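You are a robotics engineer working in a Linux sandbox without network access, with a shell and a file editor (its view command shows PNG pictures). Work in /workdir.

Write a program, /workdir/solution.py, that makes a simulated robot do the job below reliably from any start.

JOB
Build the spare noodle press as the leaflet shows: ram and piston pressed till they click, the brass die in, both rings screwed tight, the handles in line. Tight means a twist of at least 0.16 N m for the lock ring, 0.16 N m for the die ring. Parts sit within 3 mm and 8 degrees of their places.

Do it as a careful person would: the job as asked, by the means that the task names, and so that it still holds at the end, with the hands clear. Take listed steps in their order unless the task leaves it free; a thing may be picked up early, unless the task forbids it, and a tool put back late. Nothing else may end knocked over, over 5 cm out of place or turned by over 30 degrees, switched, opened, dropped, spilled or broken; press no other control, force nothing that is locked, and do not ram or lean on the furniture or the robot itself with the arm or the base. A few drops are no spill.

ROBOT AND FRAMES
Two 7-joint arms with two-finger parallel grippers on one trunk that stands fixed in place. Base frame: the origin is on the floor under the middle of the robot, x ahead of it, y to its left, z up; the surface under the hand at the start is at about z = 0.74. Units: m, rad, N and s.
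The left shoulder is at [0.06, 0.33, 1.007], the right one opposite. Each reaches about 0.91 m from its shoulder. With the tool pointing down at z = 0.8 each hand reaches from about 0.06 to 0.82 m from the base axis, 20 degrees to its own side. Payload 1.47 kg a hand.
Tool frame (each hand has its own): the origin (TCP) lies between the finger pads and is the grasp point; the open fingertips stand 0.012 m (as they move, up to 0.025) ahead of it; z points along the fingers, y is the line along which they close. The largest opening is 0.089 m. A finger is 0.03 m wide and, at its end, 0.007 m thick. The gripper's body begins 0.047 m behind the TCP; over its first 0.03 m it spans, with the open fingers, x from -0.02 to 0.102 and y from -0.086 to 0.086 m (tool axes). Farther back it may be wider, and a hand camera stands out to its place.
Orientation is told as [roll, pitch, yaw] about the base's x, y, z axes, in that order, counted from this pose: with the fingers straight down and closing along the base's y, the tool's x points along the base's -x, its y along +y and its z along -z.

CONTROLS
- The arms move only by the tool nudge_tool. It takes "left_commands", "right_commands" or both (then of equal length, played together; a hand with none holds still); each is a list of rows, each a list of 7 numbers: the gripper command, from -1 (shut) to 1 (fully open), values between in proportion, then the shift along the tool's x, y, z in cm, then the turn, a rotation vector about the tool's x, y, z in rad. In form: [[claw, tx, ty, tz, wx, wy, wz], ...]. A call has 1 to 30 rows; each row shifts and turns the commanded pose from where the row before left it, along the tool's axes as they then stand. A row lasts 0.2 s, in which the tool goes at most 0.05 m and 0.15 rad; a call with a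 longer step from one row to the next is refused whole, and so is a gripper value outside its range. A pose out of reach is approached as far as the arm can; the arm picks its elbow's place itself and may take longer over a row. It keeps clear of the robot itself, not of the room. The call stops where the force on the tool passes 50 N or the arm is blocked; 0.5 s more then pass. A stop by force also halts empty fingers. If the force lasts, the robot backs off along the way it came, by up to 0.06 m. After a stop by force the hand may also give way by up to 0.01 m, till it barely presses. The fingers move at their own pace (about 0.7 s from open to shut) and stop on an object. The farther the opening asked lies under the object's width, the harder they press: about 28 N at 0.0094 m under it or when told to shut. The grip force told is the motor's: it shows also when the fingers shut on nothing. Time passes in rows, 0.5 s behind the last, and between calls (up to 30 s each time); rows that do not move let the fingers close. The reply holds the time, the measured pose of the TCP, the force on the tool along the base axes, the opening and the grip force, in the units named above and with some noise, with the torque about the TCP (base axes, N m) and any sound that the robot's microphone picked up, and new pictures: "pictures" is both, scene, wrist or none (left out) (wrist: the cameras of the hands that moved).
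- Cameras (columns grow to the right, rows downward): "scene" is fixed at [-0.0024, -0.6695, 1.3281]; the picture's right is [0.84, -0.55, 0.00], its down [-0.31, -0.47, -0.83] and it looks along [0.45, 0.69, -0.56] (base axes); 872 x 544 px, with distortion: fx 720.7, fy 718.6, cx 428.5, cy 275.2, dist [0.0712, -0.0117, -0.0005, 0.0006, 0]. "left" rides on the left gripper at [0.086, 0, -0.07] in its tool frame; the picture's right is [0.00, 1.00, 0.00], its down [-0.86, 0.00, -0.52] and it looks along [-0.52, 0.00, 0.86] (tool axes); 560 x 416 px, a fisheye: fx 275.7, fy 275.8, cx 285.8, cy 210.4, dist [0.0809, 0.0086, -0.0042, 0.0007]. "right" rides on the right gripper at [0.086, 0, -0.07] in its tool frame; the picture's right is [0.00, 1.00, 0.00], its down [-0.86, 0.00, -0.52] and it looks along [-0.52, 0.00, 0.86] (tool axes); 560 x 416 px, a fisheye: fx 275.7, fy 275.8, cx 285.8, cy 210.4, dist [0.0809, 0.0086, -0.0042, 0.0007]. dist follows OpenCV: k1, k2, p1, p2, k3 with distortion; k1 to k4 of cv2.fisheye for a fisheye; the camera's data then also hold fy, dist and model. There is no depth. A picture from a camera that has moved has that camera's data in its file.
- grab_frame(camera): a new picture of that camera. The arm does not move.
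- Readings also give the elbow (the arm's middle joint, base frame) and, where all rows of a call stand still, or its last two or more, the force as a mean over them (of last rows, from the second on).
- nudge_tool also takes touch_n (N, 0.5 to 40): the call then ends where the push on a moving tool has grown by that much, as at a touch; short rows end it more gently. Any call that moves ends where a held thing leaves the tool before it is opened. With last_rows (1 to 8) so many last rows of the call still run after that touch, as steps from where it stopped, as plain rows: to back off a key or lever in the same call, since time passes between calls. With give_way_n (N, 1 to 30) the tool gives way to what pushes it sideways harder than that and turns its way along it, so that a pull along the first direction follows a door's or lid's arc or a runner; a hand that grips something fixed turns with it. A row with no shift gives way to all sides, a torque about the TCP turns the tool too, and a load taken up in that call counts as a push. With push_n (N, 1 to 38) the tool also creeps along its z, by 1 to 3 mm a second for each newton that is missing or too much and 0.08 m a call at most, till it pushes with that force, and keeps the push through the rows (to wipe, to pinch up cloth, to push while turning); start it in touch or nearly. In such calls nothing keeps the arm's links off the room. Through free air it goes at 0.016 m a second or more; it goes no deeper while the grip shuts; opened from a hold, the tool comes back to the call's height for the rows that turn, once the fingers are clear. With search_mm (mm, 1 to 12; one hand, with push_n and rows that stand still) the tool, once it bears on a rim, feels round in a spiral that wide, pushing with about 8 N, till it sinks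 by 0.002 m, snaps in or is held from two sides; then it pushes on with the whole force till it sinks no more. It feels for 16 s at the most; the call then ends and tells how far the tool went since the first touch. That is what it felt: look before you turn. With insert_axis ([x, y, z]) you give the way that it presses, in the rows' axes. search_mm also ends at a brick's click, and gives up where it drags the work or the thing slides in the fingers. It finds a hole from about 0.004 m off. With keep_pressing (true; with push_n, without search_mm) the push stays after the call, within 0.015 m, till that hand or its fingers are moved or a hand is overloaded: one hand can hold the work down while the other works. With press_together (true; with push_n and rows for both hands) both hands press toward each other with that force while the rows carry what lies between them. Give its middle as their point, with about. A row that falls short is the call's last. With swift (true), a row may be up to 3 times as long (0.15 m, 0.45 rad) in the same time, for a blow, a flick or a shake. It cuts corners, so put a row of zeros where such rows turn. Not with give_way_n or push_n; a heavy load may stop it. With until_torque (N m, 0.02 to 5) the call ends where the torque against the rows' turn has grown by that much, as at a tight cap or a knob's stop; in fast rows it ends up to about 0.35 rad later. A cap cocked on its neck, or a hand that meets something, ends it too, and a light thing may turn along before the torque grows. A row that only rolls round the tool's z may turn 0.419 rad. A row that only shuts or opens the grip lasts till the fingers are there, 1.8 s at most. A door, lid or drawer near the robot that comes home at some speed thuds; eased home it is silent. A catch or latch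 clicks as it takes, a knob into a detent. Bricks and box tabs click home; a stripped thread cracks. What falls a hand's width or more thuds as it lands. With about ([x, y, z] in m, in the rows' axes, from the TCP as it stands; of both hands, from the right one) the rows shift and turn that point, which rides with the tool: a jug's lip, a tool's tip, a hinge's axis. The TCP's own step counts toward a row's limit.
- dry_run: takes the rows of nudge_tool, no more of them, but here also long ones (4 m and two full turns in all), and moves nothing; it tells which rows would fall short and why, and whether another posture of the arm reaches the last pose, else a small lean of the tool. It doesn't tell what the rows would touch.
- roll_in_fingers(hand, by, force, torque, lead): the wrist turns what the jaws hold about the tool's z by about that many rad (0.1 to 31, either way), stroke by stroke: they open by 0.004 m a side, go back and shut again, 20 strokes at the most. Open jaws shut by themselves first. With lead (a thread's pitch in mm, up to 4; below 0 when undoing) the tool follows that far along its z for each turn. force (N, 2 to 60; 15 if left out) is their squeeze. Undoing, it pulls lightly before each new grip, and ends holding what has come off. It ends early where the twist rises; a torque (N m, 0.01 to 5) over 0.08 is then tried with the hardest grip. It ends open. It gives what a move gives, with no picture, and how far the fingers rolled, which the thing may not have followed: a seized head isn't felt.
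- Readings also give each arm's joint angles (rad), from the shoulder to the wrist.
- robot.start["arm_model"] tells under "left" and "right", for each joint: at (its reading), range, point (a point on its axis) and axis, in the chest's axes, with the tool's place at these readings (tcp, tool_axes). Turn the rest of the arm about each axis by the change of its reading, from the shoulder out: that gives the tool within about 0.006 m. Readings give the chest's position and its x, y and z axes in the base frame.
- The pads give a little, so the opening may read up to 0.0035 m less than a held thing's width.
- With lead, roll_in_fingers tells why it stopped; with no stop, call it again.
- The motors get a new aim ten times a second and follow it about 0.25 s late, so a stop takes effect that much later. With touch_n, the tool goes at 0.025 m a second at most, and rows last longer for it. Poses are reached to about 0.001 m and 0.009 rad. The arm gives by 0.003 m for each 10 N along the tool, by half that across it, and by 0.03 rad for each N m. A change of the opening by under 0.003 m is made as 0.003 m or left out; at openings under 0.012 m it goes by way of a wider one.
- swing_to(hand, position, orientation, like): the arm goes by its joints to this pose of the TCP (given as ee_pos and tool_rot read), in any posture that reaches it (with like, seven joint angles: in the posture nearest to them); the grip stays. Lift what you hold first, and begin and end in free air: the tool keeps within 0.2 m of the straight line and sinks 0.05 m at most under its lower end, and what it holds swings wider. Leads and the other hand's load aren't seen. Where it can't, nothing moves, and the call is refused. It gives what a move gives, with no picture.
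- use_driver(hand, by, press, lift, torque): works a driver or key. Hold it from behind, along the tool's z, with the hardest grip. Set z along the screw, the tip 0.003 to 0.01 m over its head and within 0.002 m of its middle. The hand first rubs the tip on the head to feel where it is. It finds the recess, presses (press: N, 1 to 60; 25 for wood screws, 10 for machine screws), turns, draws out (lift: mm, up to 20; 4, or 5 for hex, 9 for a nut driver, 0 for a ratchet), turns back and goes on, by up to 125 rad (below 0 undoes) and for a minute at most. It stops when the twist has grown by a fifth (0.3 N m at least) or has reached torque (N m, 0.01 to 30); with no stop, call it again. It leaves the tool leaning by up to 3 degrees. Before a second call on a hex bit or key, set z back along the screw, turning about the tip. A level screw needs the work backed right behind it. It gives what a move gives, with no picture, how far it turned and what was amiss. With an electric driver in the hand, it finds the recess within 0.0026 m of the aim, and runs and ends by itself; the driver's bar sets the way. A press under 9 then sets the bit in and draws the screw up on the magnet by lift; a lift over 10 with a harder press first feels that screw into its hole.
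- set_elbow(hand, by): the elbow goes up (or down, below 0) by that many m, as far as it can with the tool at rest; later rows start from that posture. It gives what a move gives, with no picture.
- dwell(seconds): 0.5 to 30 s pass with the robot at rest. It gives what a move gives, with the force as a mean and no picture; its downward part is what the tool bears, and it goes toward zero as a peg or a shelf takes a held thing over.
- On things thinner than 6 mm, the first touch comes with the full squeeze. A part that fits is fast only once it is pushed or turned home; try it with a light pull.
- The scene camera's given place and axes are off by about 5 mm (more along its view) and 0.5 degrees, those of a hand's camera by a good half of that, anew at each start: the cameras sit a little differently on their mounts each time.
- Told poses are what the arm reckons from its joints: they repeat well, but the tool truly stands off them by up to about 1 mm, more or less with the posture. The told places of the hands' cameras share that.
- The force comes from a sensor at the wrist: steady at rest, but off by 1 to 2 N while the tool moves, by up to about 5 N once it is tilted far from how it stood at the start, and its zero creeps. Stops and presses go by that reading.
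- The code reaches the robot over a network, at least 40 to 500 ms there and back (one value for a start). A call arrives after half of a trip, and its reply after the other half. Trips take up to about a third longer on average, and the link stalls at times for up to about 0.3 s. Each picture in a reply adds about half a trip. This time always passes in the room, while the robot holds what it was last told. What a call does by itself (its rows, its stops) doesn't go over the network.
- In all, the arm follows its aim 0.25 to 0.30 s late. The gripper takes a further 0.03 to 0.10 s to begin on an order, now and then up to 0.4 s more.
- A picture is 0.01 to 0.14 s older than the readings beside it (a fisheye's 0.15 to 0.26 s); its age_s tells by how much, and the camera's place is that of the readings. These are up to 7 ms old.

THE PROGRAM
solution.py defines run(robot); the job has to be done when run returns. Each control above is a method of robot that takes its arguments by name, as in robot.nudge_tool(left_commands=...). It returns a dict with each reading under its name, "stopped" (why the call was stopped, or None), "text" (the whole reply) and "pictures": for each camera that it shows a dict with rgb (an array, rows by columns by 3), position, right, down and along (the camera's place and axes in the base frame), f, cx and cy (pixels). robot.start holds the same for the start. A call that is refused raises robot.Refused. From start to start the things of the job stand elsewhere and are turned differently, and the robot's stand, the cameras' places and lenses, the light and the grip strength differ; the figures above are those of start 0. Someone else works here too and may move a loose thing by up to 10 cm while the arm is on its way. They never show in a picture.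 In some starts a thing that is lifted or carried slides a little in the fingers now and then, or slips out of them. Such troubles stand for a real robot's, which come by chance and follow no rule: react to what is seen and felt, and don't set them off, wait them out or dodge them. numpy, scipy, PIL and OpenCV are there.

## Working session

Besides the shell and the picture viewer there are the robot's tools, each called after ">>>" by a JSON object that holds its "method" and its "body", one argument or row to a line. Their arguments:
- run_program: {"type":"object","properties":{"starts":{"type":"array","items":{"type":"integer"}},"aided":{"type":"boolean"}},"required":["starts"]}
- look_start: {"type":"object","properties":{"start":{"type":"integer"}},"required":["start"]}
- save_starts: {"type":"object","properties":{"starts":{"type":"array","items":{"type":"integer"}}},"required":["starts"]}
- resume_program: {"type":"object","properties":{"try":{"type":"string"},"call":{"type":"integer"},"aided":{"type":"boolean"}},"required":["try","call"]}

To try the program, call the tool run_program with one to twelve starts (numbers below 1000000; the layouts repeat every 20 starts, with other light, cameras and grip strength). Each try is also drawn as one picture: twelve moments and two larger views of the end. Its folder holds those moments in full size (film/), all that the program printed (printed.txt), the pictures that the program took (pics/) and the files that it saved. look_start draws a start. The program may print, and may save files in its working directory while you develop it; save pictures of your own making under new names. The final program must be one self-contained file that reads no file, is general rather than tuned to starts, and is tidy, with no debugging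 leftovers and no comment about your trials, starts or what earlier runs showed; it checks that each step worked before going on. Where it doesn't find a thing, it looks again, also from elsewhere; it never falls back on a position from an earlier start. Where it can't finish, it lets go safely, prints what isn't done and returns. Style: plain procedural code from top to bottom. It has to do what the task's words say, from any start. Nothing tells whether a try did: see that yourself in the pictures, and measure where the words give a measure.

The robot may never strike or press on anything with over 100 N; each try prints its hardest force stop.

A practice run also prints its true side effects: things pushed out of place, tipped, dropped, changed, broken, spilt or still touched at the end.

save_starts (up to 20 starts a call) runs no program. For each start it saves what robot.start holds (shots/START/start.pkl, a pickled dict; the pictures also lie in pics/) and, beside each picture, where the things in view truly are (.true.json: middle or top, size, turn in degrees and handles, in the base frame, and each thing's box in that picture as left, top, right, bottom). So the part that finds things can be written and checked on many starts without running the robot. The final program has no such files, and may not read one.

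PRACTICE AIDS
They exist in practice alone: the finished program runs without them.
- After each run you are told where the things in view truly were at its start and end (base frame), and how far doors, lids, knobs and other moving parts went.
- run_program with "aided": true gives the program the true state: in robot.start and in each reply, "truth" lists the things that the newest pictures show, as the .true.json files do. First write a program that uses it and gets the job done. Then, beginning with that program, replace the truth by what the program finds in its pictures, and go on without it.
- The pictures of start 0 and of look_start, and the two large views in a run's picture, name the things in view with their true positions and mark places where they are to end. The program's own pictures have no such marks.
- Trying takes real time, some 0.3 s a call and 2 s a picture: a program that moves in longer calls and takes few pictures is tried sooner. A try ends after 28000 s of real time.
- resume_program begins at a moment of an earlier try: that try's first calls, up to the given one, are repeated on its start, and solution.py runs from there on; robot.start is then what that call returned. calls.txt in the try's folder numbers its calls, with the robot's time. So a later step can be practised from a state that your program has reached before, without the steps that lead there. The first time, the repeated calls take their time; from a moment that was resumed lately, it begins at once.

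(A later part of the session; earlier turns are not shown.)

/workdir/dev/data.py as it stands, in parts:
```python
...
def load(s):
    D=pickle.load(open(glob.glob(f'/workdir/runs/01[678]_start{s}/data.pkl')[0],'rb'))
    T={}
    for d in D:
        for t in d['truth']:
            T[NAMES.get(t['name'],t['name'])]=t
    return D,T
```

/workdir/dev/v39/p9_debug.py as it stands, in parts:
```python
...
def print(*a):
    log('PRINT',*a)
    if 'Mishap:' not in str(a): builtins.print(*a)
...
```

>>> {"method": "run_program", "body": {
  "starts": [109,112,113,114,115,116,117,118,119,120,121,122],
  "aided": true
}}

```text
start 109: the program ran to its end; ended at 672 s after 286 calls; force stops 0; side effects: none; picture: runs/040_start109/film.png
truly, at the start (base frame, m): pale wooden handle middle [0.542, -0.238, 0.749], turned 86.0 degrees; pipe barrel middle [0.337, -0.144, 0.792], turned 148.0 degrees; dark wooden handle middle [0.287, 0.133, 0.749], turned 78.0 degrees; ribbed sleeve middle [0.427, -0.399, 0.759], turned 138.0 degrees; brass noodle die middle [0.305, -0.278, 0.747], turned 10.0 degrees; wooden ram middle [0.443, -0.007, 0.754], turned -137.0 degrees; piston head middle [0.461, 0.291, 0.748], turned 83.0 degrees; lock ring middle [0.44, -0.272, 0.748], turned -163.0 degrees; die ring middle [0.56, -0.011, 0.751], turned -129.0 degrees; slotted ribbon die middle [0.34, -0.37, 0.747], turned -60.0 degrees; pink mesh rack middle [0.335, -0.565, 0.75], turned -90.0 degrees; pink mesh rack middle [0.535, -0.635, 0.75], turned -70.0 degrees; leaflet middle [0.766, -0.074, 0.873], turned -88.0 degrees
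truly, at the end (base frame, m): pale wooden handle middle [0.465, 0.103, 0.749], turned -161.0 degrees; pipe barrel middle [0.464, 0.103, 0.81], turned 156.0 degrees; dark wooden handle middle [0.465, 0.103, 0.773], turned -161.0 degrees; ribbed sleeve middle [0.464, 0.103, 0.801], turned 143.0 degrees; brass noodle die middle [0.465, 0.103, 0.863], turned 13.0 degrees; lock ring middle [0.464, 0.103, 0.828], turned -176.0 degrees; die ring middle [0.464, 0.103, 0.863], turned -134.0 degrees; slotted ribbon die middle [0.34, -0.37, 0.747], turned -60.0 degrees; pink mesh rack middle [0.335, -0.565, 0.75], turned -90.0 degrees; pink mesh rack middle [0.535, -0.635, 0.75], turned -70.0 degrees; bamboo spacer middle [0.28, -0.75, 0.757], turned -90.0 degrees
truly, parts that move: light switch rocker turns from -7 (shut) to 7 (open) degrees: 7 at the start, 7 to 7 on the way, 7 at the end
TROUBLE rim lock 0.1194
The noodle press is built.

start 112: the program ran to its end; ended at 715 s after 297 calls; force stops 0; side effects: none; picture: runs/040_start112/film.png
truly, at the start (base frame, m): pale wooden handle middle [0.529, -0.096, 0.749], turned 4.0 degrees; pipe barrel middle [0.675, -0.464, 0.792], turned 156.0 degrees; dark wooden handle middle [0.34, -0.023, 0.749], turned -87.0 degrees; ribbed sleeve middle [0.474, -0.182, 0.759], turned -3.0 degrees; brass noodle die middle [0.607, -0.297, 0.747], turned -124.0 degrees; wooden ram middle [0.67, 0.18, 0.754], turned -71.0 degrees; piston head middle [0.49, -0.27, 0.748], turned 35.0 degrees; lock ring middle [0.33, -0.279, 0.748], turned 177.0 degrees; die ring middle [0.531, 0.145, 0.751], turned 118.0 degrees; slotted ribbon die middle [0.39, -0.47, 0.747], turned -60.0 degrees; pink mesh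 rack middle [0.385, -0.665, 0.75], turned -90.0 degrees; leaflet middle [0.806, -0.187, 0.873], turned -83.0 degrees
truly, at the end (base frame, m): pale wooden handle middle [0.48, -0.001, 0.749], turned 108.0 degrees; pipe barrel middle [0.48, -0.001, 0.81], turned -100.0 degrees; dark wooden handle middle [0.48, -0.001, 0.773], turned -71.0 degrees; ribbed sleeve middle [0.48, -0.001, 0.801], turned -3.0 degrees; brass noodle die middle [0.48, -0.001, 0.863], turned -119.0 degrees; lock ring middle [0.48, -0.001, 0.828], turned -92.0 degrees; die ring middle [0.48, -0.001, 0.863], turned 110.0 degrees; slotted ribbon die middle [0.39, -0.47, 0.747], turned -60.0 degrees; pink mesh rack middle [0.385, -0.665, 0.75], turned -90.0 degrees
TROUBLE the fingers met something near the dark handle 304.4 ([0.394, 0.005, 0.749], 0)
TROUBLE cramped dark -0.035 [(0.0, 'cap')]
The noodle press is built.

start 113: the program ran to its end; ended at 740 s after 286 calls; force stops 0; side effects: none; picture: runs/040_start113/film.png
truly, at the start (base frame, m): pale wooden handle middle [0.505, -0.004, 0.749], turned -76.0 degrees; pipe barrel middle [0.512, -0.339, 0.792], turned -114.0 degrees; dark wooden handle middle [0.409, 0.263, 0.749], turned -143.0 degrees; ribbed sleeve middle [0.334, -0.146, 0.759], turned -119.0 degrees; brass noodle die middle [0.381, -0.06, 0.747], turned 28.0 degrees; wooden ram middle [0.61, 0.272, 0.754], turned 24.0 degrees; piston head middle [0.61, -0.068, 0.748], turned 123.0 degrees; lock ring middle [0.584, -0.226, 0.748], turned 117.0 degrees; die ring middle [0.653, 0.153, 0.751], turned 128.0 degrees; slotted ribbon die middle [0.39, -0.32, 0.747], turned -60.0 degrees
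truly, at the end (base frame, m): pale wooden handle middle [0.505, -0.004, 0.749], turned -73.0 degrees; pipe barrel middle [0.505, -0.004, 0.81], turned -19.0 degrees; dark wooden handle middle [0.505, -0.004, 0.773], turned 108.0 degrees; ribbed sleeve middle [0.505, -0.004, 0.801], turned -120.0 degrees; brass noodle die middle [0.505, -0.004, 0.863], turned 32.0 degrees; lock ring middle [0.505, -0.004, 0.828], turned -161.0 degrees; die ring middle [0.505, -0.004, 0.863], turned 115.0 degrees; pink mesh rack middle [0.385, -0.515, 0.75], turned -90.0 degrees; slotted ribbon die middle [0.39, -0.32, 0.747], turned -60.0 degrees; bamboo spacer middle [0.33, -0.7, 0.757], turned -90.0 degrees; pink mesh rack middle [0.585, -0.585, 0.75], turned -70.0 degrees
truly, parts that move: light switch rocker turns from -7 (shut) to 7 (open) degrees: 7 at the start, 7 to 7 on the way, 7 at the end
TROUBLE the piston is not where it was 209.1 ([0.673, -0.142, 0.748], 0)
The noodle press is built.

start 114: the program ran to its end; ended at 669 s after 270 calls; force stops 0; side effects: none; picture: runs/040_start114/film.png
truly, at the start (base frame, m): pale wooden handle middle [0.394, -0.191, 0.749], turned 5.0 degrees; pipe barrel middle [0.611, -0.172, 0.792], turned -113.0 degrees; dark wooden handle middle [0.329, 0.053, 0.749], turned -112.0 degrees; ribbed sleeve middle [0.516, -0.375, 0.759], turned 98.0 degrees; brass noodle die middle [0.571, -0.027, 0.747], turned -67.0 degrees; wooden ram middle [0.336, 0.277, 0.754], turned 117.0 degrees; piston head middle [0.464, 0.082, 0.748], turned 145.0 degrees; lock ring middle [0.527, -0.291, 0.748], turned -114.0 degrees; die ring middle [0.496, -0.095, 0.751], turned 56.0 degrees; slotted ribbon die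 middle [0.39, -0.37, 0.747], turned -60.0 degrees; leaflet middle [0.808, -0.065, 0.873], turned -89.0 degrees
truly, at the end (base frame, m): pale wooden handle middle [0.407, -0.056, 0.749], turned 30.0 degrees; pipe barrel middle [0.406, -0.056, 0.81], turned 80.0 degrees; dark wooden handle middle [0.406, -0.056, 0.773], turned -149.0 degrees; ribbed sleeve middle [0.405, -0.056, 0.801], turned 96.0 degrees; brass noodle die middle [0.406, -0.056, 0.864], turned -66.0 degrees; lock ring middle [0.406, -0.056, 0.828], turned 63.0 degrees; die ring middle [0.406, -0.056, 0.863], turned 45.0 degrees; slotted ribbon die middle [0.39, -0.37, 0.747], turned -60.0 degrees; pink mesh rack middle [0.385, -0.565, 0.75], turned -90.0 degrees; bamboo spacer middle [0.33, -0.75, 0.757], turned -90.0 degrees; pink mesh rack middle [0.585, -0.635, 0.75], turned -70.0 degrees
The noodle press is built.

start 115: the program ran to its end; ended at 783 s after 324 calls; force stops 0; side effects: none; picture: runs/040_start115/film.png
truly, at the start (base frame, m): pale wooden handle middle [0.653, 0.017, 0.749], turned -90.0 degrees; pipe barrel middle [0.543, -0.299, 0.792], turned 47.0 degrees; dark wooden handle middle [0.361, 0.186, 0.749], turned -71.0 degrees; ribbed sleeve middle [0.327, -0.068, 0.759], turned 130.0 degrees; brass noodle die middle [0.46, -0.061, 0.747], turned -130.0 degrees; wooden ram middle [0.566, 0.022, 0.754], turned -4.0 degrees; piston head middle [0.488, 0.052, 0.748], turned 150.0 degrees; lock ring middle [0.446, -0.234, 0.748], turned -17.0 degrees; die ring middle [0.617, 0.248, 0.751], turned 102.0 degrees; leaflet middle [0.828, -0.048, 0.873], turned -88.0 degrees; slotted ribbon die middle [0.39, -0.37, 0.747], turned -60.0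 degrees
truly, at the end (base frame, m): pale wooden handle middle [0.386, -0.138, 0.749], turned -107.0 degrees; pipe barrel middle [0.385, -0.138, 0.81], turned -102.0 degrees; dark wooden handle middle [0.386, -0.138, 0.773], turned -107.0 degrees; ribbed sleeve middle [0.386, -0.139, 0.801], turned 125.0 degrees; brass noodle die middle [0.386, -0.138, 0.863], turned -132.0 degrees; lock ring middle [0.385, -0.138, 0.828], turned -178.0 degrees; die ring middle [0.385, -0.138, 0.863], turned 89.0 degrees; slotted ribbon die middle [0.39, -0.37, 0.747], turned -60.0 degrees; pink mesh rack middle [0.385, -0.565, 0.75], turned -90.0 degrees; bamboo spacer middle [0.33, -0.75, 0.757], turned -90.0 degrees; pink mesh rack middle [0.585, -0.635, 0.75], turned -70.0 degrees
TROUBLE rim ram 0.0166
TROUBLE rim ram 0.0166
TROUBLE rim ram 0.0154
TROUBLE rim ram 0.0154
TROUBLE rim ram 0.0156
TROUBLE rim ram 0.0156
The noodle press is built.

start 116: the program ran to its end; ended at 666 s after 257 calls; force stops 0; side effects: none; picture: runs/040_start116/film.png
truly, at the start (base frame, m): pale wooden handle middle [0.397, -0.039, 0.749], turned -100.0 degrees; pipe barrel middle [0.577, -0.155, 0.792], turned -138.0 degrees; dark wooden handle middle [0.272, -0.001, 0.749], turned 80.0 degrees; ribbed sleeve middle [0.514, -0.041, 0.759], turned 154.0 degrees; brass noodle die middle [0.321, -0.247, 0.747], turned 102.0 degrees; wooden ram middle [0.481, 0.176, 0.754], turned 162.0 degrees; piston head middle [0.614, -0.048, 0.748], turned -20.0 degrees; lock ring middle [0.414, -0.266, 0.748], turned 121.0 degrees; die ring middle [0.695, 0.287, 0.751], turned -159.0 degrees; slotted ribbon die middle [0.34, -0.32, 0.747], turned -60.0 degrees;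 pink mesh rack middle [0.335, -0.515, 0.75], turned -90.0 degrees; leaflet middle [0.756, -0.073, 0.873], turned -90.0 degrees; pink mesh rack middle [0.535, -0.585, 0.75], turned -70.0 degrees
truly, at the end (base frame, m): pale wooden handle middle [0.401, -0.038, 0.749], turned -100.0 degrees; pipe barrel middle [0.401, -0.039, 0.81], turned -64.0 degrees; dark wooden handle middle [0.401, -0.039, 0.773], turned 81.0 degrees; ribbed sleeve middle [0.401, -0.039, 0.801], turned 155.0 degrees; brass noodle die middle [0.401, -0.039, 0.863], turned 108.0 degrees; lock ring middle [0.401, -0.039, 0.828], turned -178.0 degrees; die ring middle [0.401, -0.039, 0.863], turned -172.0 degrees; pink mesh rack middle [0.335, -0.515, 0.75], turned -90.0 degrees; slotted ribbon die middle [0.34, -0.32, 0.747], turned -60.0 degrees; bamboo spacer middle [0.28, -0.7, 0.757], turned -90.0 degrees; pink mesh rack middle [0.535, -0.585, 0.75], turned -70.0 degrees; tower foot middle [0.43, -0.8, 0.796], turned -90.0 degrees
The noodle press is built.

start 117: the program ran to its end; ended at 707 s after 305 calls; force stops 0; side effects: none; picture: runs/040_start117/film.png
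truly, at the start (base frame, m): pale wooden handle middle [0.479, -0.053, 0.749], turned -17.0 degrees; pipe barrel middle [0.556, -0.194, 0.792], turned 156.0 degrees; dark wooden handle middle [0.288, 0.165, 0.749], turned -89.0 degrees; ribbed sleeve middle [0.621, -0.285, 0.759], turned -26.0 degrees; brass noodle die middle [0.48, 0.081, 0.747], turned 36.0 degrees; wooden ram middle [0.669, -0.059, 0.754], turned 167.0 degrees; piston head middle [0.471, 0.242, 0.748], turned 25.0 degrees; lock ring middle [0.363, -0.218, 0.748], turned 136.0 degrees; die ring middle [0.591, 0.119, 0.751], turned -154.0 degrees; slotted ribbon die middle [0.39, -0.32, 0.747], turned -60.0 degrees; leaflet middle [0.817, -0.034, 0.873], turned -92.0 degrees
truly, at the end (base frame, m): pale wooden handle middle [0.482, -0.056, 0.749], turned -17.0 degrees; pipe barrel middle [0.481, -0.055, 0.81], turned 40.0 degrees; dark wooden handle middle [0.482, -0.055, 0.773], turned -17.0 degrees; ribbed sleeve middle [0.481, -0.055, 0.801], turned -32.0 degrees; brass noodle die middle [0.482, -0.055, 0.863], turned 34.0 degrees; lock ring middle [0.481, -0.055, 0.828], turned 3.0 degrees; die ring middle [0.481, -0.055, 0.863], turned -168.0 degrees; pink mesh rack middle [0.385, -0.515, 0.75], turned -90.0 degrees; slotted ribbon die middle [0.39, -0.32, 0.747], turned -60.0 degrees; bamboo spacer middle [0.33, -0.7, 0.757], turned -90.0 degrees; pink mesh rack middle [0.585, -0.585, 0.75], turned -70.0 degrees
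truly, parts that move: light switch rocker turns from -7 (shut) to 7 (open) degrees: 7 at the start, 7 to 7 on the way, 7 at the end
TROUBLE the fingers met something near the lock ring 330.8 ([0.33, -0.176, 0.748], 0)
TROUBLE rim lock 0.1203
The noodle press is built.

start 118: the program ran to its end; ended at 637 s after 260 calls; force stops 0; side effects: none; picture: runs/040_start118/film.png
truly, at the start (base frame, m): pale wooden handle middle [0.41, -0.087, 0.749], turned -13.0 degrees; pipe barrel middle [0.542, -0.332, 0.792], turned -123.0 degrees; dark wooden handle middle [0.375, 0.085, 0.749], turned -176.0 degrees; ribbed sleeve middle [0.362, -0.204, 0.759], turned 2.0 degrees; brass noodle die middle [0.337, -0.282, 0.747], turned -163.0 degrees; wooden ram middle [0.657, 0.149, 0.754], turned 96.0 degrees; piston head middle [0.58, 0.08, 0.748], turned 44.0 degrees; lock ring middle [0.52, -0.217, 0.748], turned 122.0 degrees; die ring middle [0.602, 0.264, 0.751], turned -28.0 degrees; leaflet middle [0.746, -0.15, 0.873], turned -96.0 degrees; slotted ribbon die middle [0.34, -0.37, 0.747], turned -60.0 degrees; pink mesh rack middle [0.335, -0.565, 0.75], turned -90.0 degrees
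truly, at the end (base frame, m): pale wooden handle middle [0.413, -0.091, 0.749], turned -15.0 degrees; pipe barrel middle [0.413, -0.09, 0.81], turned 74.0 degrees; dark wooden handle middle [0.413, -0.09, 0.773], turned 165.0 degrees; ribbed sleeve middle [0.412, -0.09, 0.801], turned 1.0 degrees; brass noodle die middle [0.412, -0.09, 0.863], turned -163.0 degrees; lock ring middle [0.413, -0.09, 0.828], turned -54.0 degrees; die ring middle [0.413, -0.09, 0.863], turned -39.0 degrees; slotted ribbon die middle [0.34, -0.37, 0.747], turned -60.0 degrees; pink mesh rack middle [0.335, -0.565, 0.75], turned -90.0 degrees; pink mesh rack middle [0.535, -0.635, 0.75], turned -70.0 degrees; bamboo spacer middle [0.28, -0.75, 0.757], turned -90.0 degrees
The noodle press is built.

start 119: the program ran to its end; ended at 758 s after 315 calls; force stops 0; side effects: none; picture: runs/040_start119/film.png
truly, at the start (base frame, m): pale wooden handle middle [0.411, -0.227, 0.749], turned 89.0 degrees; pipe barrel middle [0.603, -0.329, 0.792], turned -83.0 degrees; dark wooden handle middle [0.411, 0.076, 0.749], turned -83.0 degrees; ribbed sleeve middle [0.321, -0.25, 0.759], turned 122.0 degrees; brass noodle die middle [0.526, -0.282, 0.747], turned 159.0 degrees; wooden ram middle [0.542, -0.151, 0.754], turned 43.0 degrees; piston head middle [0.325, -0.118, 0.748], turned -139.0 degrees; lock ring middle [0.547, -0.429, 0.748], turned 125.0 degrees; die ring middle [0.634, 0.071, 0.751], turned -110.0 degrees; slotted ribbon die middle [0.39, -0.47, 0.747], turned -60.0 degrees; leaflet middle [0.808, -0.29, 0.873], turned -84.0 degrees; pink mesh rack middle [0.385, -0.665, 0.75], turned -90.0 degrees
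truly, at the end (base frame, m): pale wooden handle middle [0.53, -0.008, 0.749], turned 62.0 degrees; pipe barrel middle [0.53, -0.008, 0.81], turned 169.0 degrees; dark wooden handle middle [0.53, -0.008, 0.773], turned -117.0 degrees; ribbed sleeve middle [0.53, -0.008, 0.801], turned 122.0 degrees; brass noodle die middle [0.529, -0.008, 0.863], turned 161.0 degrees; lock ring middle [0.53, -0.008, 0.828], turned 2.0 degrees; die ring middle [0.53, -0.008, 0.863], turned -120.0 degrees; slotted ribbon die middle [0.39, -0.47, 0.747], turned -60.0 degrees; pink mesh rack middle [0.385, -0.665, 0.75], turned -90.0 degrees
TROUBLE rim ram 0.0170
TROUBLE the piston is not where it was 233.7 ([0.303, -0.173, 0.748], 0)
The noodle press is built.

start 120: the program ran to its end; ended at 671 s after 266 calls; force stops 0; side effects: none; picture: runs/040_start120/film.png
truly, at the start (base frame, m): pale wooden handle middle [0.356, -0.057, 0.749], turned 173.0 degrees; pipe barrel middle [0.383, -0.202, 0.792], turned -29.0 degrees; dark wooden handle middle [0.255, 0.147, 0.749], turned 98.0 degrees; ribbed sleeve middle [0.562, -0.142, 0.759], turned -156.0 degrees; brass noodle die middle [0.268, -0.254, 0.747], turned -145.0 degrees; wooden ram middle [0.479, 0.257, 0.754], turned -130.0 degrees; piston head middle [0.569, 0.254, 0.748], turned -175.0 degrees; lock ring middle [0.554, -0.021, 0.748], turned -175.0 degrees; die ring middle [0.447, 0.066, 0.751], turned 157.0 degrees; slotted ribbon die middle [0.34, -0.32, 0.747], turned -60.0 degrees; leaflet middle [0.735, 0.068, 0.873], turned -93.0 degrees
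truly, at the end (base frame, m): pale wooden handle middle [0.357, -0.056, 0.749], turned 176.0 degrees; pipe barrel middle [0.357, -0.055, 0.81], turned 119.0 degrees; dark wooden handle middle [0.357, -0.056, 0.773], turned 176.0 degrees; ribbed sleeve middle [0.357, -0.056, 0.801], turned -162.0 degrees; brass noodle die middle [0.357, -0.055, 0.863], turned -148.0 degrees; lock ring middle [0.357, -0.055, 0.828], turned -39.0 degrees; die ring middle [0.357, -0.055, 0.863], turned 138.0 degrees; pink mesh rack middle [0.335, -0.515, 0.75], turned -90.0 degrees; slotted ribbon die middle [0.34, -0.32, 0.747], turned -60.0 degrees; bamboo spacer middle [0.28, -0.7, 0.757], turned -90.0 degrees; pink mesh rack middle [0.535, -0.585, 0.75], turned -70.0 degrees; tower foot middle [0.43, -0.8, 0.796], turned -90.0 degrees
The noodle press is built.

start 121: the program ran to its end; ended at 718 s after 311 calls; force stops 0; side effects: none; picture: runs/040_start121/film.png
truly, at the start (base frame, m): pale wooden handle middle [0.527, -0.168, 0.749], turned 164.0 degrees; pipe barrel middle [0.574, 0.09, 0.792], turned -123.0 degrees; dark wooden handle middle [0.448, 0.072, 0.749], turned 92.0 degrees; ribbed sleeve middle [0.611, -0.288, 0.759], turned -161.0 degrees; brass noodle die middle [0.53, -0.298, 0.747], turned 145.0 degrees; wooden ram middle [0.367, 0.278, 0.754], turned -157.0 degrees; piston head middle [0.619, 0.294, 0.748], turned -43.0 degrees; lock ring middle [0.316, -0.139, 0.748], turned -122.0 degrees; die ring middle [0.476, 0.304, 0.751], turned -13.0 degrees; leaflet middle [0.808, -0.087, 0.873], turned -86.0 degrees; slotted ribbon die middle [0.39, -0.32, 0.747], turned -60.0 degrees; pink mesh rack middle [0.385, -0.515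, 0.75], turned -90.0 degrees; pink mesh rack middle [0.585, -0.585, 0.75], turned -70.0 degrees
truly, at the end (base frame, m): pale wooden handle middle [0.359, -0.042, 0.749], turned -60.0 degrees; pipe barrel middle [0.359, -0.042, 0.81], turned 8.0 degrees; dark wooden handle middle [0.36, -0.042, 0.773], turned 120.0 degrees; ribbed sleeve middle [0.359, -0.041, 0.801], turned -169.0 degrees; brass noodle die middle [0.359, -0.042, 0.863], turned 151.0 degrees; lock ring middle [0.359, -0.042, 0.828], turned -11.0 degrees; die ring middle [0.359, -0.042, 0.863], turned -28.0 degrees; pink mesh rack middle [0.385, -0.515, 0.75], turned -90.0 degrees; slotted ribbon die middle [0.39, -0.32, 0.747], turned -60.0 degrees; bamboo spacer middle [0.33, -0.7, 0.757], turned -90.0 degrees; pink mesh rack middle [0.585, -0.585, 0.75], turned -70.0 degrees
truly, parts that move: light switch rocker turns from -7 (shut) to 7 (open) degrees: 7 at the start, 7 to 7 on the way, 7 at the end
TROUBLE the right hand did not get on its way: stopped in row 6 (right hand): the held thing left the tool;  511.3 ([0.449, -0.203
The noodle press is built.

start 122: the program ran to its end; ended at 734 s after 318 calls; force stops 0; side effects: none; picture: runs/040_start122/film.png
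truly, at the start (base frame, m): pale wooden handle middle [0.461, 0.082, 0.749], turned 166.0 degrees; pipe barrel middle [0.431, -0.102, 0.792], turned 18.0 degrees; dark wooden handle middle [0.322, 0.317, 0.749], turned -111.0 degrees; ribbed sleeve middle [0.567, -0.104, 0.759], turned -82.0 degrees; brass noodle die middle [0.557, -0.368, 0.747], turned 37.0 degrees; wooden ram middle [0.51, 0.308, 0.754], turned 116.0 degrees; piston head middle [0.602, 0.221, 0.748], turned 162.0 degrees; lock ring middle [0.297, -0.039, 0.748], turned 151.0 degrees; die ring middle [0.624, 0.292, 0.751], turned -8.0 degrees; slotted ribbon die middle [0.34, -0.27, 0.747], turned -60.0 degrees; leaflet middle [0.764, -0.014, 0.873], turned -93.0 degrees
truly, at the end (base frame, m): pale wooden handle middle [0.46, 0.08, 0.749], turned 164.0 degrees; pipe barrel middle [0.46, 0.081, 0.81], turned -156.0 degrees; dark wooden handle middle [0.46, 0.08, 0.773], turned 165.0 degrees; ribbed sleeve middle [0.459, 0.081, 0.801], turned -83.0 degrees; brass noodle die middle [0.459, 0.081, 0.863], turned 38.0 degrees; lock ring middle [0.46, 0.081, 0.828], turned -40.0 degrees; die ring middle [0.46, 0.081, 0.863], turned -26.0 degrees; pink mesh rack middle [0.335, -0.465, 0.75], turned -90.0 degrees; bamboo spacer middle [0.28, -0.65, 0.757], turned -90.0 degrees; slotted ribbon die middle [0.34, -0.27, 0.747], turned -60.0 degrees; pink mesh rack middle [0.535, -0.535, 0.75], turned -70.0 degrees; tower foot middle [0.43, -0.75, 0.796], turned -90.0 degrees
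truly, parts that move: light switch rocker turns from -7 (shut) to 7 (open) degrees: 7 at the start, 7 to 7 on the way, 7 at the end
TROUBLE the brass die was lost as it was lifted 504.7 ([0.557, -0.363, 0.747], 0)
TROUBLE rim cap 0.1270
The noodle press is built.
```

```bash
cd /workdir/runs; grep -n -A75 "offered edges" 040_start115/log.txt | cut -c1-170 | grep -vE "look |press yaw" | head -70
```

```text
58:  offered edges 0.51 [-0.302 -2.778  1.422] err (array([1. , 0.5, 1.4]), 0)
59-   taken t 191.7 r [0.4696, -0.0026, 1.0732] F [-0.1, 0.4, -0.1] T [0.03, -0.01, 0.03] gap 0.0284 24.7 q [ 0.1  0.2  0.6  1.5 -0.1  1.4 -2.4]  
60-   down again t 198.9 l [0.4493, 0.2206, 1.0203] F [-0.1, -0.7, -0.3] T [0.12, -0.01, 0.0] gap 0.0475 0.1 q [ 0.2 -0.2  0.   2.1  0.   1.2  0.9]  
61-  reposture left [ 0.4 -0.9 -0.6  2.4 -0.5  1.5 -1.7]
63-  taken edges 0.55 err (array([-0. ,  1. ,  0.8]), 0)
65-  load ram edges 0.52 side 1.0 [3.919 0.275 1.527] [0.    0.078 0.   ] err (array([0.2, 0.4, 0.9]), 1)
66-  SLID ram err (array([ 0.3,  0.1, -0.7]), 1)
67-  track pale edges 0.62 moved [ 1.979 -0.418  0.   ] err (array([-1.1, -0.4,  0. ]), 0)
69-   lower ram foot 0.0170 t 215.2 r [0.3805, -0.1359, 0.8606] F [-0.3, -0.4, -0.1] T [0.03, -0.03, 0.0] gap 0.0284 24.9 q [ 0.  -0.2  0.6  2.5  0.1  0.8 -1.8] stopped i
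70-   lower ram foot 0.0167 t 216.6 r [0.38, -0.136, 0.8603] F [-1.2, -0.6, 1.7] T [-0.08, 0.04, -0.02] gap 0.0284 24.4 q [ 0.  -0.2  0.6  2.5  0.1  0.8 -1.8] stopped in 
71-   lower ram foot 0.0166 t 217.9 r [0.3801, -0.1361, 0.8602] F [-0.2, -0.2, -0.5] T [0.04, -0.03, 0.0] gap 0.0284 24.8 q [ 0.  -0.2  0.6  2.5  0.1  0.8 -1.8] stopped i
72-TROUBLE rim ram 0.0166
74-  load ram edges 0.52 side 0.8 [ 1.445 -1.064  0.4  ] [0.011 0.021 0.   ] err (array([ 0.4, -0.8, -0.9]), 3)
75-  track pale edges 0.61 moved [ 0.551 -0.368  0.   ] err (array([-1.1,  0.2,  0. ]), 0)
77-   lower ram foot 0.0167 t 226.8 r [0.3813, -0.1373, 0.8603] F [-0.6, -0.2, 0.3] T [-0.02, -0.03, 0.0] gap 0.0284 24.7 q [ 0.  -0.2  0.5  2.5  0.1  0.8 -1.8] stopped i
78-   lower ram foot 0.0167 t 228.0 r [0.3811, -0.1373, 0.8603] F [-0.4, -0.2, -0.2] T [0.03, -0.04, 0.01] gap 0.0284 25.3 q [ 0.  -0.2  0.5  2.5  0.1  0.8 -1.8] stopped 
79-   lower ram foot 0.0166 t 229.4 r [0.3812, -0.1373, 0.8602] F [-0.6, -0.3, 1.6] T [-0.02, 0.08, -0.01] gap 0.0284 24.8 q [ 0.  -0.2  0.5  2.5  0.1  0.8 -1.8] stopped 
80-TROUBLE rim ram 0.0166
82-  load ram edges 0.51 side 1.0 [ 2.205 -1.704  0.44 ] [ 0.021  0.033 -0.002] err (array([-0.1, -0.7, -1.6]), 3)
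83-  SLID ram err (array([ 0.5, -0. , -2.2]), 3)
84-  track pale edges 0.61 moved [0.001 0.004 0.   ] err (array([-1.1,  0.2,  0. ]), 0)
86-   lower ram foot 0.0156 t 238.4 r [0.3785, -0.1354, 0.8596] F [0.2, -0.3, 0.2] T [0.05, -0.04, 0.01] gap 0.0284 25.0 q [ 0.  -0.2  0.5  2.6  0.   0.7 -1.8] stopped in
87-   lower ram foot 0.0155 t 239.7 r [0.3785, -0.1352, 0.8595] F [-0.5, -0.6, 0.9] T [0.01, 0.03, -0.01] gap 0.0284 25.2 q [ 0.1 -0.2  0.5  2.6  0.   0.7 -1.8] stopped i
88-   lower ram foot 0.0154 t 241.1 r [0.3786, -0.1349, 0.8594] F [-0.3, 0.0, 0.1] T [-0.03, -0.01, -0.01] gap 0.0284 25.1 q [ 0.1 -0.2  0.5  2.6  0.   0.7 -1.8] stopped 
89-TROUBLE rim ram 0.0154
91-  load ram edges 0.53 side 0.5 [-0.6   -0.912  0.08 ] [ 0.009 -0.005 -0.003] err (array([ 1.1, -0.6, -2.3]), 5)
92-  track pale edges 0.60 moved [ 0.463 -0.157  0.   ] err (array([-1.5, -0. ,  0. ]), 0)
94-   lower ram foot 0.0155 t 250.1 r [0.3788, -0.1364, 0.8596] F [-0.1, -0.5, -0.4] T [0.07, 0.0, 0.0] gap 0.0284 25.0 q [ 0.1 -0.2  0.5  2.6  0.   0.7 -1.8] stopped in 
95-   lower ram foot 0.0155 t 251.4 r [0.3785, -0.1368, 0.8596] F [-0.6, 0.0, 0.3] T [0.06, 0.01, 0.0] gap 0.0284 24.6 q [ 0.1 -0.2  0.5  2.6  0.   0.7 -1.8] stopped in r
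96-   lower ram foot 0.0154 t 252.8 r [0.3787, -0.1365, 0.8595] F [0.1, -0.3, -0.1] T [0.04, 0.01, 0.0] gap 0.0284 24.2 q [ 0.1 -0.2  0.5  2.6  0.   0.7 -1.8] stopped in 
97-TROUBLE rim ram 0.0154
99-  load ram edges 0.53 side 1.2 [-2.136 -1.545 -0.008] [ 0.015 -0.022 -0.002] err (array([ 1.1, -1. , -2.3]), 5)
100-  SLID ram err (array([ 0. , -0.2, -2.2]), 5)
101-  track pale edges 0.60 moved [-0.396  0.129  0.   ] err (array([-1.1,  0.2,  0. ]), 0)
103-   lower ram foot 0.0156 t 261.7 r [0.3802, -0.135, 0.8596] F [-0.3, -0.3, 0.6] T [0.02, 0.0, 0.0] gap 0.0284 25.1 q [ 0.1 -0.2  0.5  2.6  0.   0.7 -1.8] stopped in r
104-   lower ram foot 0.0156 t 263.0 r [0.3802, -0.1349, 0.8596] F [-0.1, -0.1, -0.4] T [0.01, 0.0, 0.0] gap 0.0284 24.8 q [ 0.1 -0.2  0.5  2.6  0.   0.7 -1.8] stopped in
105-   lower ram foot 0.0156 t 264.5 r [0.3802, -0.1348, 0.8596] F [-0.6, -0.5, 0.2] T [0.04, 0.0, 0.0] gap 0.0284 25.3 q [ 0.1 -0.2  0.5  2.6  0.   0.7 -1.8] stopped in 
106-TROUBLE rim ram 0.0156
108-  load ram edges 0.54 side 0.1 [-0.352 -0.232  0.141] [ 0.003 -0.002  0.001] err (array([ 0.1,  0.7, -1.5]), 4)
109-  track pale edges 0.60 moved [-0.048 -0.002  0.   ] err (array([-1.1,  0.2,  0. ]), 0)
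111-   lower ram foot 0.0156 t 273.5 r [0.3809, -0.1385, 0.8596] F [-0.6, -0.6, 0.2] T [0.05, -0.01, 0.01] gap 0.0284 24.7 q [ 0.1 -0.2  0.5  2.6  0.   0.7 -1.8] stopped 
112-   lower ram foot 0.0156 t 274.8 r [0.3812, -0.1382, 0.8596] F [-0.3, 0.1, -0.6] T [-0.01, -0.04, 0.01] gap 0.0284 24.9 q [ 0.1 -0.2  0.5  2.6  0.   0.7 -1.8] stopped
113-   lower ram foot 0.0156 t 276.1 r [0.3811, -0.1381, 0.8596] F [-0.1, -0.7, 0.2] T [0.06, 0.02, 0.01] gap 0.0284 24.9 q [ 0.1 -0.2  0.5  2.6  0.   0.7 -1.8] stopped i
114-TROUBLE rim ram 0.0156
116-  load ram edges 0.53 side 0.5 [-1.387 -0.306  0.694] [ 0.006 -0.006 -0.002] err (array([ 0.2,  0.1, -2.1]), 4)
117-  track pale edges 0.61 moved [ 0.009 -0.003  0.   ] err (array([-1.1,  0.2,  0. ]), 0)
119-   lower ram foot 0.0057 t 284.5 r [0.3771, -0.1342, 0.8497] F [-0.4, 0.0, 1.0] T [-0.04, 0.03, 0.01] gap 0.0284 24.7 q [ 0.1 -0.2  0.5  2.6  0.   0.7 -1.8] stopped i
120-   press foot 0.0023 t 302.0 r [0.3759, -0.1343, 0.8463] F [1.7, -0.7, 7.7] T [-0.03, -0.17, 0.01] gap 0.0284 24.6 q [ 0.1 -0.2  0.5  2.6  0.   0.6 -1.8]  the right t
121-   press foot -0.0057 t 304.5 r [0.3779, -0.134, 0.8383] F [0.6, -3.3, 17.7] T [-0.25, 0.05, -0.02] gap 0.0284 25.0 q [ 0.1 -0.1  0.5  2.6 -0.   0.6 -1.7]  heard: sna
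123-  seated ram edges 0.45 colour 0.97 off 2.5
124-plan piston left merit 0.008 room 0.054 stretch 0.510 twist 0.58 lean 0.00 roll 0.00 open 0.052
126-  way up [0.52, 0.36]
127-  track piston edges 0.53 moved [-0.003  0.012  0.   ] err (array([-2.2,  0. ,  0. ]), 0)
129-  track piston edges 0.55 moved [ 0.812 -0.062  0.   ] err (array([-1.4, -0. ,  0. ]), 0)
131-  held piston err (array([-0.7,  0.6, -0. ]), 0)
132-   gripped t 330.0 l [0.4868, 0.0524, 0.7682] F [0.3, -0.5, -0.2] T [0.06, 0.04, -0.01] gap 0.0297 24.4 q [-0.2  0.6  0.8  2.  -0.7  0.8  1. ]  
```

```bash
cd /workdir/runs; sed -n '/^1[0-9][0-9] /p' 039_start109/calls.txt | awk '$2>215 && $2<275' | tr '\n' ';'; ls 039_start109/pics/*.png | sed 's/.*\///' | awk -F_ '$1>100 && $1<175' | tr '\n' ' '
```

```text
112 215.1 s nudge_tool;113 215.9 s swing_to;114 216.7 s nudge_tool;115 220.0 s nudge_tool;116 221.2 s nudge_tool;117 222.3 s nudge_tool;118 223.7 s nudge_tool;119 226.9 s nudge_tool;120 231.4 s nudge_tool;121 233.2 s swing_to;122 234.0 s nudge_tool;123 236.2 s nudge_tool;124 237.0 s swing_to;125 237.8 s nudge_tool;126 239.0 s nudge_tool;127 241.0 s nudge_tool;128 258.2 s nudge_tool;129 260.4 s nudge_tool;106_right.png 110_right.png 112_right.png 119_right.png 121_right.png 124_right.png 127_right.png 129_right.png 140_left.png 150_left.png 153_left.png 165_left.png 
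```

```bash
cd /workdir/runs; python - <<'E'
import glob,json
for f in sorted(glob.glob('039_start109/pics/*.json')):
    k=int(f.split('/')[-1][:3])
    if 150<k<290 and 'true' not in f:
        d=json.load(open(f)); print(f.split('/')[-1][:-5],[round(x,2) for x in d['position']],end='; ')
E
echo; awk '$1>=165 && $1<=215' 039_start109/calls.txt | tr '\n' ';' | sed 's/nudge_tool/n/g'; echo; grep -hE "^   press foot" 040_start*/log.txt | cut -c1-36,60-100 | awk '{print $3}' | tr '\n' ' '; echo; grep -hE "^   press foot" 040_start11[2-4]/log.txt | sed 's/F \[.*q \[[^]]*\]//' | cut -c1-260
```

```text
153_left [0.42, 0.06, 0.96]; 165_left [0.42, 0.06, 0.96]; 177_left [0.42, 0.06, 0.96]; 187_left [0.4, 0.04, 0.99]; 190_left [0.55, 0.29, 0.93]; 193_left [0.55, 0.29, 0.84]; 196_left [0.55, 0.29, 0.84]; 199_left [0.52, 0.1, 0.97]; 206_left [0.55, 0.1, 1.0]; 214_right [0.42, -0.14, 1.0]; 217_right [0.42, -0.14, 0.91]; 219_right [0.42, -0.14, 0.91]; 223_right [0.53, 0.1, 1.06]; 228_right [0.55, 0.1, 1.0]; 233_left [0.27, 0.05, 0.92]; 236_left [0.27, 0.05, 0.83]; 238_left [0.27, 0.05, 0.83]; 242_left [0.53, 0.19, 0.99]; 248_left [0.55, 0.12, 1.0]; 253_right [0.51, -0.4, 0.94]; 256_right [0.51, -0.4, 0.85]; 258_right [0.51, -0.4, 0.85]; 261_right [0.52, 0.1, 1.0]; 268_right [0.55, 0.1, 1.0]; 270_right [0.53, -0.27, 0.93]; 273_right [0.53, -0.27, 0.84]; 275_right [0.53, -0.27, 0.84]; 279_right [0.53, 0.1, 0.99]; 284_right [0.55, 0.1, 1.0]; 
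165 373.0 s n;166 374.1 s n;167 375.9 s n;168 384.0 s n;169 384.8 s n;170 385.8 s n;171 387.0 s n;172 387.8 s n;173 389.0 s n;174 392.7 s n;175 393.6 s swing_to;176 395.1 s swing_to;177 398.9 s n;178 399.8 s swing_to;179 400.6 s n;180 401.7 s n;181 404.4 s n;182 405.2 s n;183 407.1 s n;184 407.9 s n;185 409.2 s n;186 411.6 s n;187 412.5 s n;188 413.6 s n;189 420.0 s n;190 421.0 s n;191 422.0 s n;192 422.8 s n;193 423.9 s n;194 428.0 s n;195 431.3 s n;196 432.1 s n;197 433.2 s n;198 435.9 s n;199 436.7 s n;200 438.5 s n;201 439.3 s n;202 440.6 s n;203 444.6 s n;204 445.5 s swing_to;205 446.3 s n;206 447.9 s n;207 452.7 s n;208 453.7 s n;209 454.9 s n;210 455.7 s n;211 457.0 s n;212 460.8 s n;213 464.9 s n;214 465.7 s swing_to;215 466.5 s n;
0.0058 0.0041 0.1015 0.0965 0.0049 -0.0032 0.1011 0.0928 0.0054 0.0029 0.1012 0.0968 0.0058 0.0031 0.0976 0.0023 -0.0057 0.0974 0.0048 0.0025 0.1014 0.0945 0.0052 0.0035 0.1016 0.0953 0.0035 -0.0010 0.0976 0.0067 0.0050 0.0991 0.0040 0.0007 0.1018 0.0962 0.0050 -0.0004 0.0973 0.0027 -0.0029 0.1015 0.0922 
   press foot 0.0049 t 210.2 r [0.4806, -0.0012, 0.8465]   the right tool went since the first touch: [-0.0018, -0.0008, -0.0025]
   press foot -0.0032 t 212.5 r [0.4811, -0.0005, 0.8384]   heard: snap
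   press foot 0.1011 t 256.6 r [0.4811, 0.0006, 0.869]   the right tool went since the first touch: [0.0002, 0.0007, -0.0033]
   press foot 0.0928 t 258.9 r [0.4814, 0.0009, 0.8607]   heard: snap
   press foot 0.0054 t 186.3 r [0.507, -0.0029, 0.8478]   the right tool went since the first touch: [0.0002, 0.0007, -0.0021]
   press foot 0.0029 t 188.8 r [0.5078, -0.0026, 0.8453]   heard: snap
   press foot 0.1012 t 308.2 r [0.5057, -0.0037, 0.8695]   the right tool went since the first touch: [-0.0003, 0.0004, -0.0027]
   press foot 0.0968 t 310.6 r [0.5065, -0.003, 0.8651]   heard: snap
   press foot 0.0058 t 220.5 r [0.4038, -0.0607, 0.8485]   the right tool went since the first touch: [0.0017, -0.0006, -0.0022]
   press foot 0.0031 t 222.9 r [0.4046, -0.0607, 0.8458]   heard: snap
   press foot 0.0976 t 264.8 l [0.4031, -0.0546, 0.8655]  stopped in row 8 (left hand): it sank and bears again, or is held from the left tool went since the first touch: [-0.0014, 0.0044, -0.0064] | heard: snap
```

```bash
cd /workdir/runs; python - <<'E'
import glob,json
for f in sorted(glob.glob('039_start109/pics/*.json')):
    k=int(f.split('/')[-1][:3])
    if (50<k<155 or k>284) and 'true' not in f:
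        d=json.load(open(f)); print(f.split('/')[-1][:-5].replace('ight','').replace('eft',''),','.join('%.2f'%x for x in d['position']),end='; ')
E
echo; awk '$1>=286 && $1<=372' 039_start109/calls.txt | tr '\n' ';' | sed 's/ s nudge_tool//g'
```

```text
051_r 0.52,-0.12,1.07; 054_r 0.48,-0.17,0.99; 056_r 0.55,0.00,0.99; 060_r 0.42,-0.00,0.99; 068_r 0.55,-0.15,0.92; 072_r 0.55,-0.15,0.83; 081_r 0.50,0.03,1.11; 084_r 0.51,-0.18,1.11; 087_r 0.29,-0.18,1.11; 089_r 0.28,0.03,1.11; 093_l 0.50,-0.03,1.11; 095_l 0.51,0.18,1.11; 098_l 0.29,0.19,1.11; 100_l 0.28,-0.03,1.11; 106_r 0.55,-0.24,0.92; 110_r 0.55,-0.24,0.83; 112_r 0.55,-0.24,0.83; 119_r 0.54,0.12,0.93; 121_r 0.48,0.03,0.94; 124_r 0.52,-0.08,0.93; 127_r 0.52,-0.08,0.84; 129_r 0.52,-0.08,0.84; 140_l 0.38,-0.00,1.20; 150_l 0.38,0.00,1.14; 153_l 0.42,0.06,0.96; 290_l 0.51,0.17,1.01; 299_l 0.54,0.14,1.01; 311_r 0.50,0.03,1.11; 313_r 0.51,-0.18,1.11; 316_r 0.29,-0.18,1.11; 318_r 0.28,0.03,1.11; 322_l 0.50,-0.03,1.11; 324_l 0.51,0.19,1.11; 326_l 0.29,0.19,1.11; 328_l 0.28,-0.03,1.11; 337_l 0.51,0.17,1.01; 345_l 0.52,0.17,1.01; 352_r 0.39,-0.28,0.93; 355_r 0.39,-0.28,0.84; 357_r 0.39,-0.28,0.84; 361_r 0.53,0.10,0.99; 367_r 0.55,0.10,1.00; 374_r 0.65,-0.01,0.93; 377_r 0.65,-0.01,0.84; 379_r 0.65,-0.01,0.84; 383_r 0.53,0.10,1.00; 393_r 0.53,0.10,1.00; 398_r 0.55,0.10,1.00; 406_l 0.51,0.17,1.01; 414_l 0.48,0.01,1.01; 
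286 670.3;287 671.2 s swing_to;288 675.8;289 676.6 s swing_to;290 680.9;291 682.1;292 687.1;293 687.9;294 688.8;295 693.0;296 712.7 s roll_in_fingers;297 713.9;298 715.1;299 716.9;300 717.7;301 719.2;302 723.4;303 724.6;304 729.4;305 730.3 s swing_to;306 734.5;307 735.4;308 736.5;309 739.4;310 740.3;311 742.1;312 742.9;313 744.2;314 747.6;315 748.5 s swing_to;316 749.3;317 750.4;318 752.3;319 753.3;320 754.3;321 755.1;322 756.6;323 760.6;324 761.5 s swing_to;325 765.4 s swing_to;326 769.4;327 770.2 s swing_to;328 771.0;329 772.2;330 774.8;331 775.6;332 777.4;333 778.2;334 779.5;335 780.6;336 782.6;337 783.4;338 784.5;339 786.1;340 787.3;341 788.5;342 789.9;343 790.7;344 791.9;345 792.8 s swing_to;346 793.8;347 794.9;348 797.2;349 798.2;350 799.4;351 800.2;352 806.9;353 807.9;354 808.7 s swing_to;355 812.9;356 814.1;357 819.2;358 820.0 s swing_to;359 820.8;360 821.7;361 824.1;362 873.9 s roll_in_fingers;363 875.0;364 876.0;365 877.8;366 878.6;367 880.2;368 884.4;369 888.0 s swing_to;370 889.0;371 891.8;372 892.7 s swing_to;
```

```bash
cd /workdir/runs; grep -HE "^TROUBLE.*(left the tool|was lost|left the fingers|no longer well)" 0[1-4]*/log.txt | sed -E 's/\/log.txt:TROUBLE//; s/the (left|right) hand did not get on its way: stopped in/travel/; s/\((left|right) hand\): the held thing left the tool;?//' | cut -c1-140; cd ..; cat lay2.py | head -30
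```

```text
021_start52 stop 233.2 right [ 0.3398 -0.0295  0.8248] 0.0 stopped in row 5  the commanded pose is now the []
021_start53 stop 342.8 right [ 0.3805 -0.0606  0.8317] 0.0 stopped in row 5  the commanded pose is now the []
021_start59 stop 348.2 right [ 0.5165 -0.1741  0.9498] 0.0 stopped in row 4  the commanded pose is now the ['heard: thud']
021_start59 die the right hand was stopped on its way 348.2 right [ 0.5165 -0.1741  0.9498] held stopped in row 4  the commanded pose  20.7
021_start59 stop 417.7 right [ 0.4859 -0.1439  0.9494] 0.0 stopped in row 3  the commanded pose is now the ['heard: thud']
021_start59 die the right hand was stopped on its way up 417.7 right [ 0.4859 -0.1439  0.9494] held stopped in row 3  the commanded pose  21
023_start64 stop 152.9 left [0.443 0.183 0.914] 0.0 stopped in row 10  the commanded pose is now the []
023_start64 stop 222.5 left [0.507 0.177 0.814] 0.0 stopped in row 3  the commanded pose is now the  []
023_start64 the ram was lost as it was lifted 222.5 ([0.528, 0.232, 0.754], 90)
023_start67 stop 142.9 left [0.57  0.243 0.813] 0.0 stopped in row 7  the commanded pose is now the  []
023_start67 stop 575.1 right [ 0.448 -0.287  0.813] 0.0 stopped in row 4  the commanded pose is now the []
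023_start67 stop 634.8 right [ 0.43  -0.204  0.814] 0.0 stopped in row 5  the commanded pose is now the []
023_start69 stop 223.0 left [0.419 0.167 0.878] 0.0 stopped in row 7  the commanded pose is now the  ['heard: thud']
028_start73 travel row 6   298.6 ([0.417, -0.08, 0.759], 0)
028_start90 travel row 1  th 252.2 ([0.317, 0.207, 0.749], 0)
029_start87 the barrel was lost as it was lifted 217.2 ([0.544, -0.079, 0.764], 92)
029_start87 the dark handle was lost over the press 367.4 ([0.357, -0.127, 0.89], 0)
029_start88 the dark handle was lost as it was lifted 255.0 ([0.299, -0.027, 0.749], 0)
029_start88 travel row 5   606.4 ([0.454, -0.219, 0.747], 180)
029_start89 the piston is no longer well held 216.2 ([0.437, 0.102, 0.892], 17)
035_start86 travel row 19  970.5 ([0.272, -0.175, 0.728], 170)
040_start121 travel row 6   511.3 ([0.449, -0.203, 0.747], 0)
040_start122 the brass die was lost as it was lifted 504.7 ([0.557, -0.363, 0.747], 0)
import json,pickle
import numpy as np
SH={'left':np.array([.06,.33]),'right':np.array([.06,-.33])}
def things(s):
    T={}
    for c in ['scene','left','right']:
        for t in json.load(open(f'shots/{s}/pics/000_{c}.true.json'))['things']: T[t['name']]=t
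    return T
def discs(t):
    c=np.array(t['centre'][:2]); a=np.radians(t['yaw']); u=np.array([np.cos(a),np.sin(a)]); v=np.array([-u[1],u[0]])
    if 'handle' in t['name']:
        x=np.linspace(-.12,.12,25); return np.c_[c+x[:,None]*u,np.interp(abs(x),[0,.02,.03,.057,.085,.13],[.034,.03,.026,.017,.014,.014])]
    if 'ram' in t['name']:
        x=np.linspace(-.04,.04,9); return np.c_[c+x[:,None]*v,x*0+.015]
    if 'leaflet' in t['name']:
        X,Y=np.meshgrid(np.linspace(-.2,.2,41),np.linspace(-.0865,.0865,9)); return np.c_[c+X.reshape(-1,1)*u+Y.reshape(-1,1)*v,X.ravel()*0+.01]
    return np.array([[*c,t['size'][0]/2]])
if __name__=='__main__':
  for s in range(20):
    T=things(s); out=''
    for n,t in T.items():
        if any(k in n for k in('leaflet','rack','slotted','spacer')): continue
        d=min(np.linalg.norm(np.array(t['centre'][:2])-v) for v in SH.values())
        if d>0.64: out+=' %s %.3f'%(n,d)
    P=T['pale wooden handle']; O=np.vstack([discs(t) for n,t in T.items() if t is not P])
    d0=max(np.linalg.norm(np.array(P['centre'][:2])-v) for v in SH.values())
    best=(9,)
    for x in np.arange(.28,.62,.01):
        for y in np.arange(-.25,.25,.01):
            d=max(np.linalg.norm([x,y]-v) for v in SH.values())
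```

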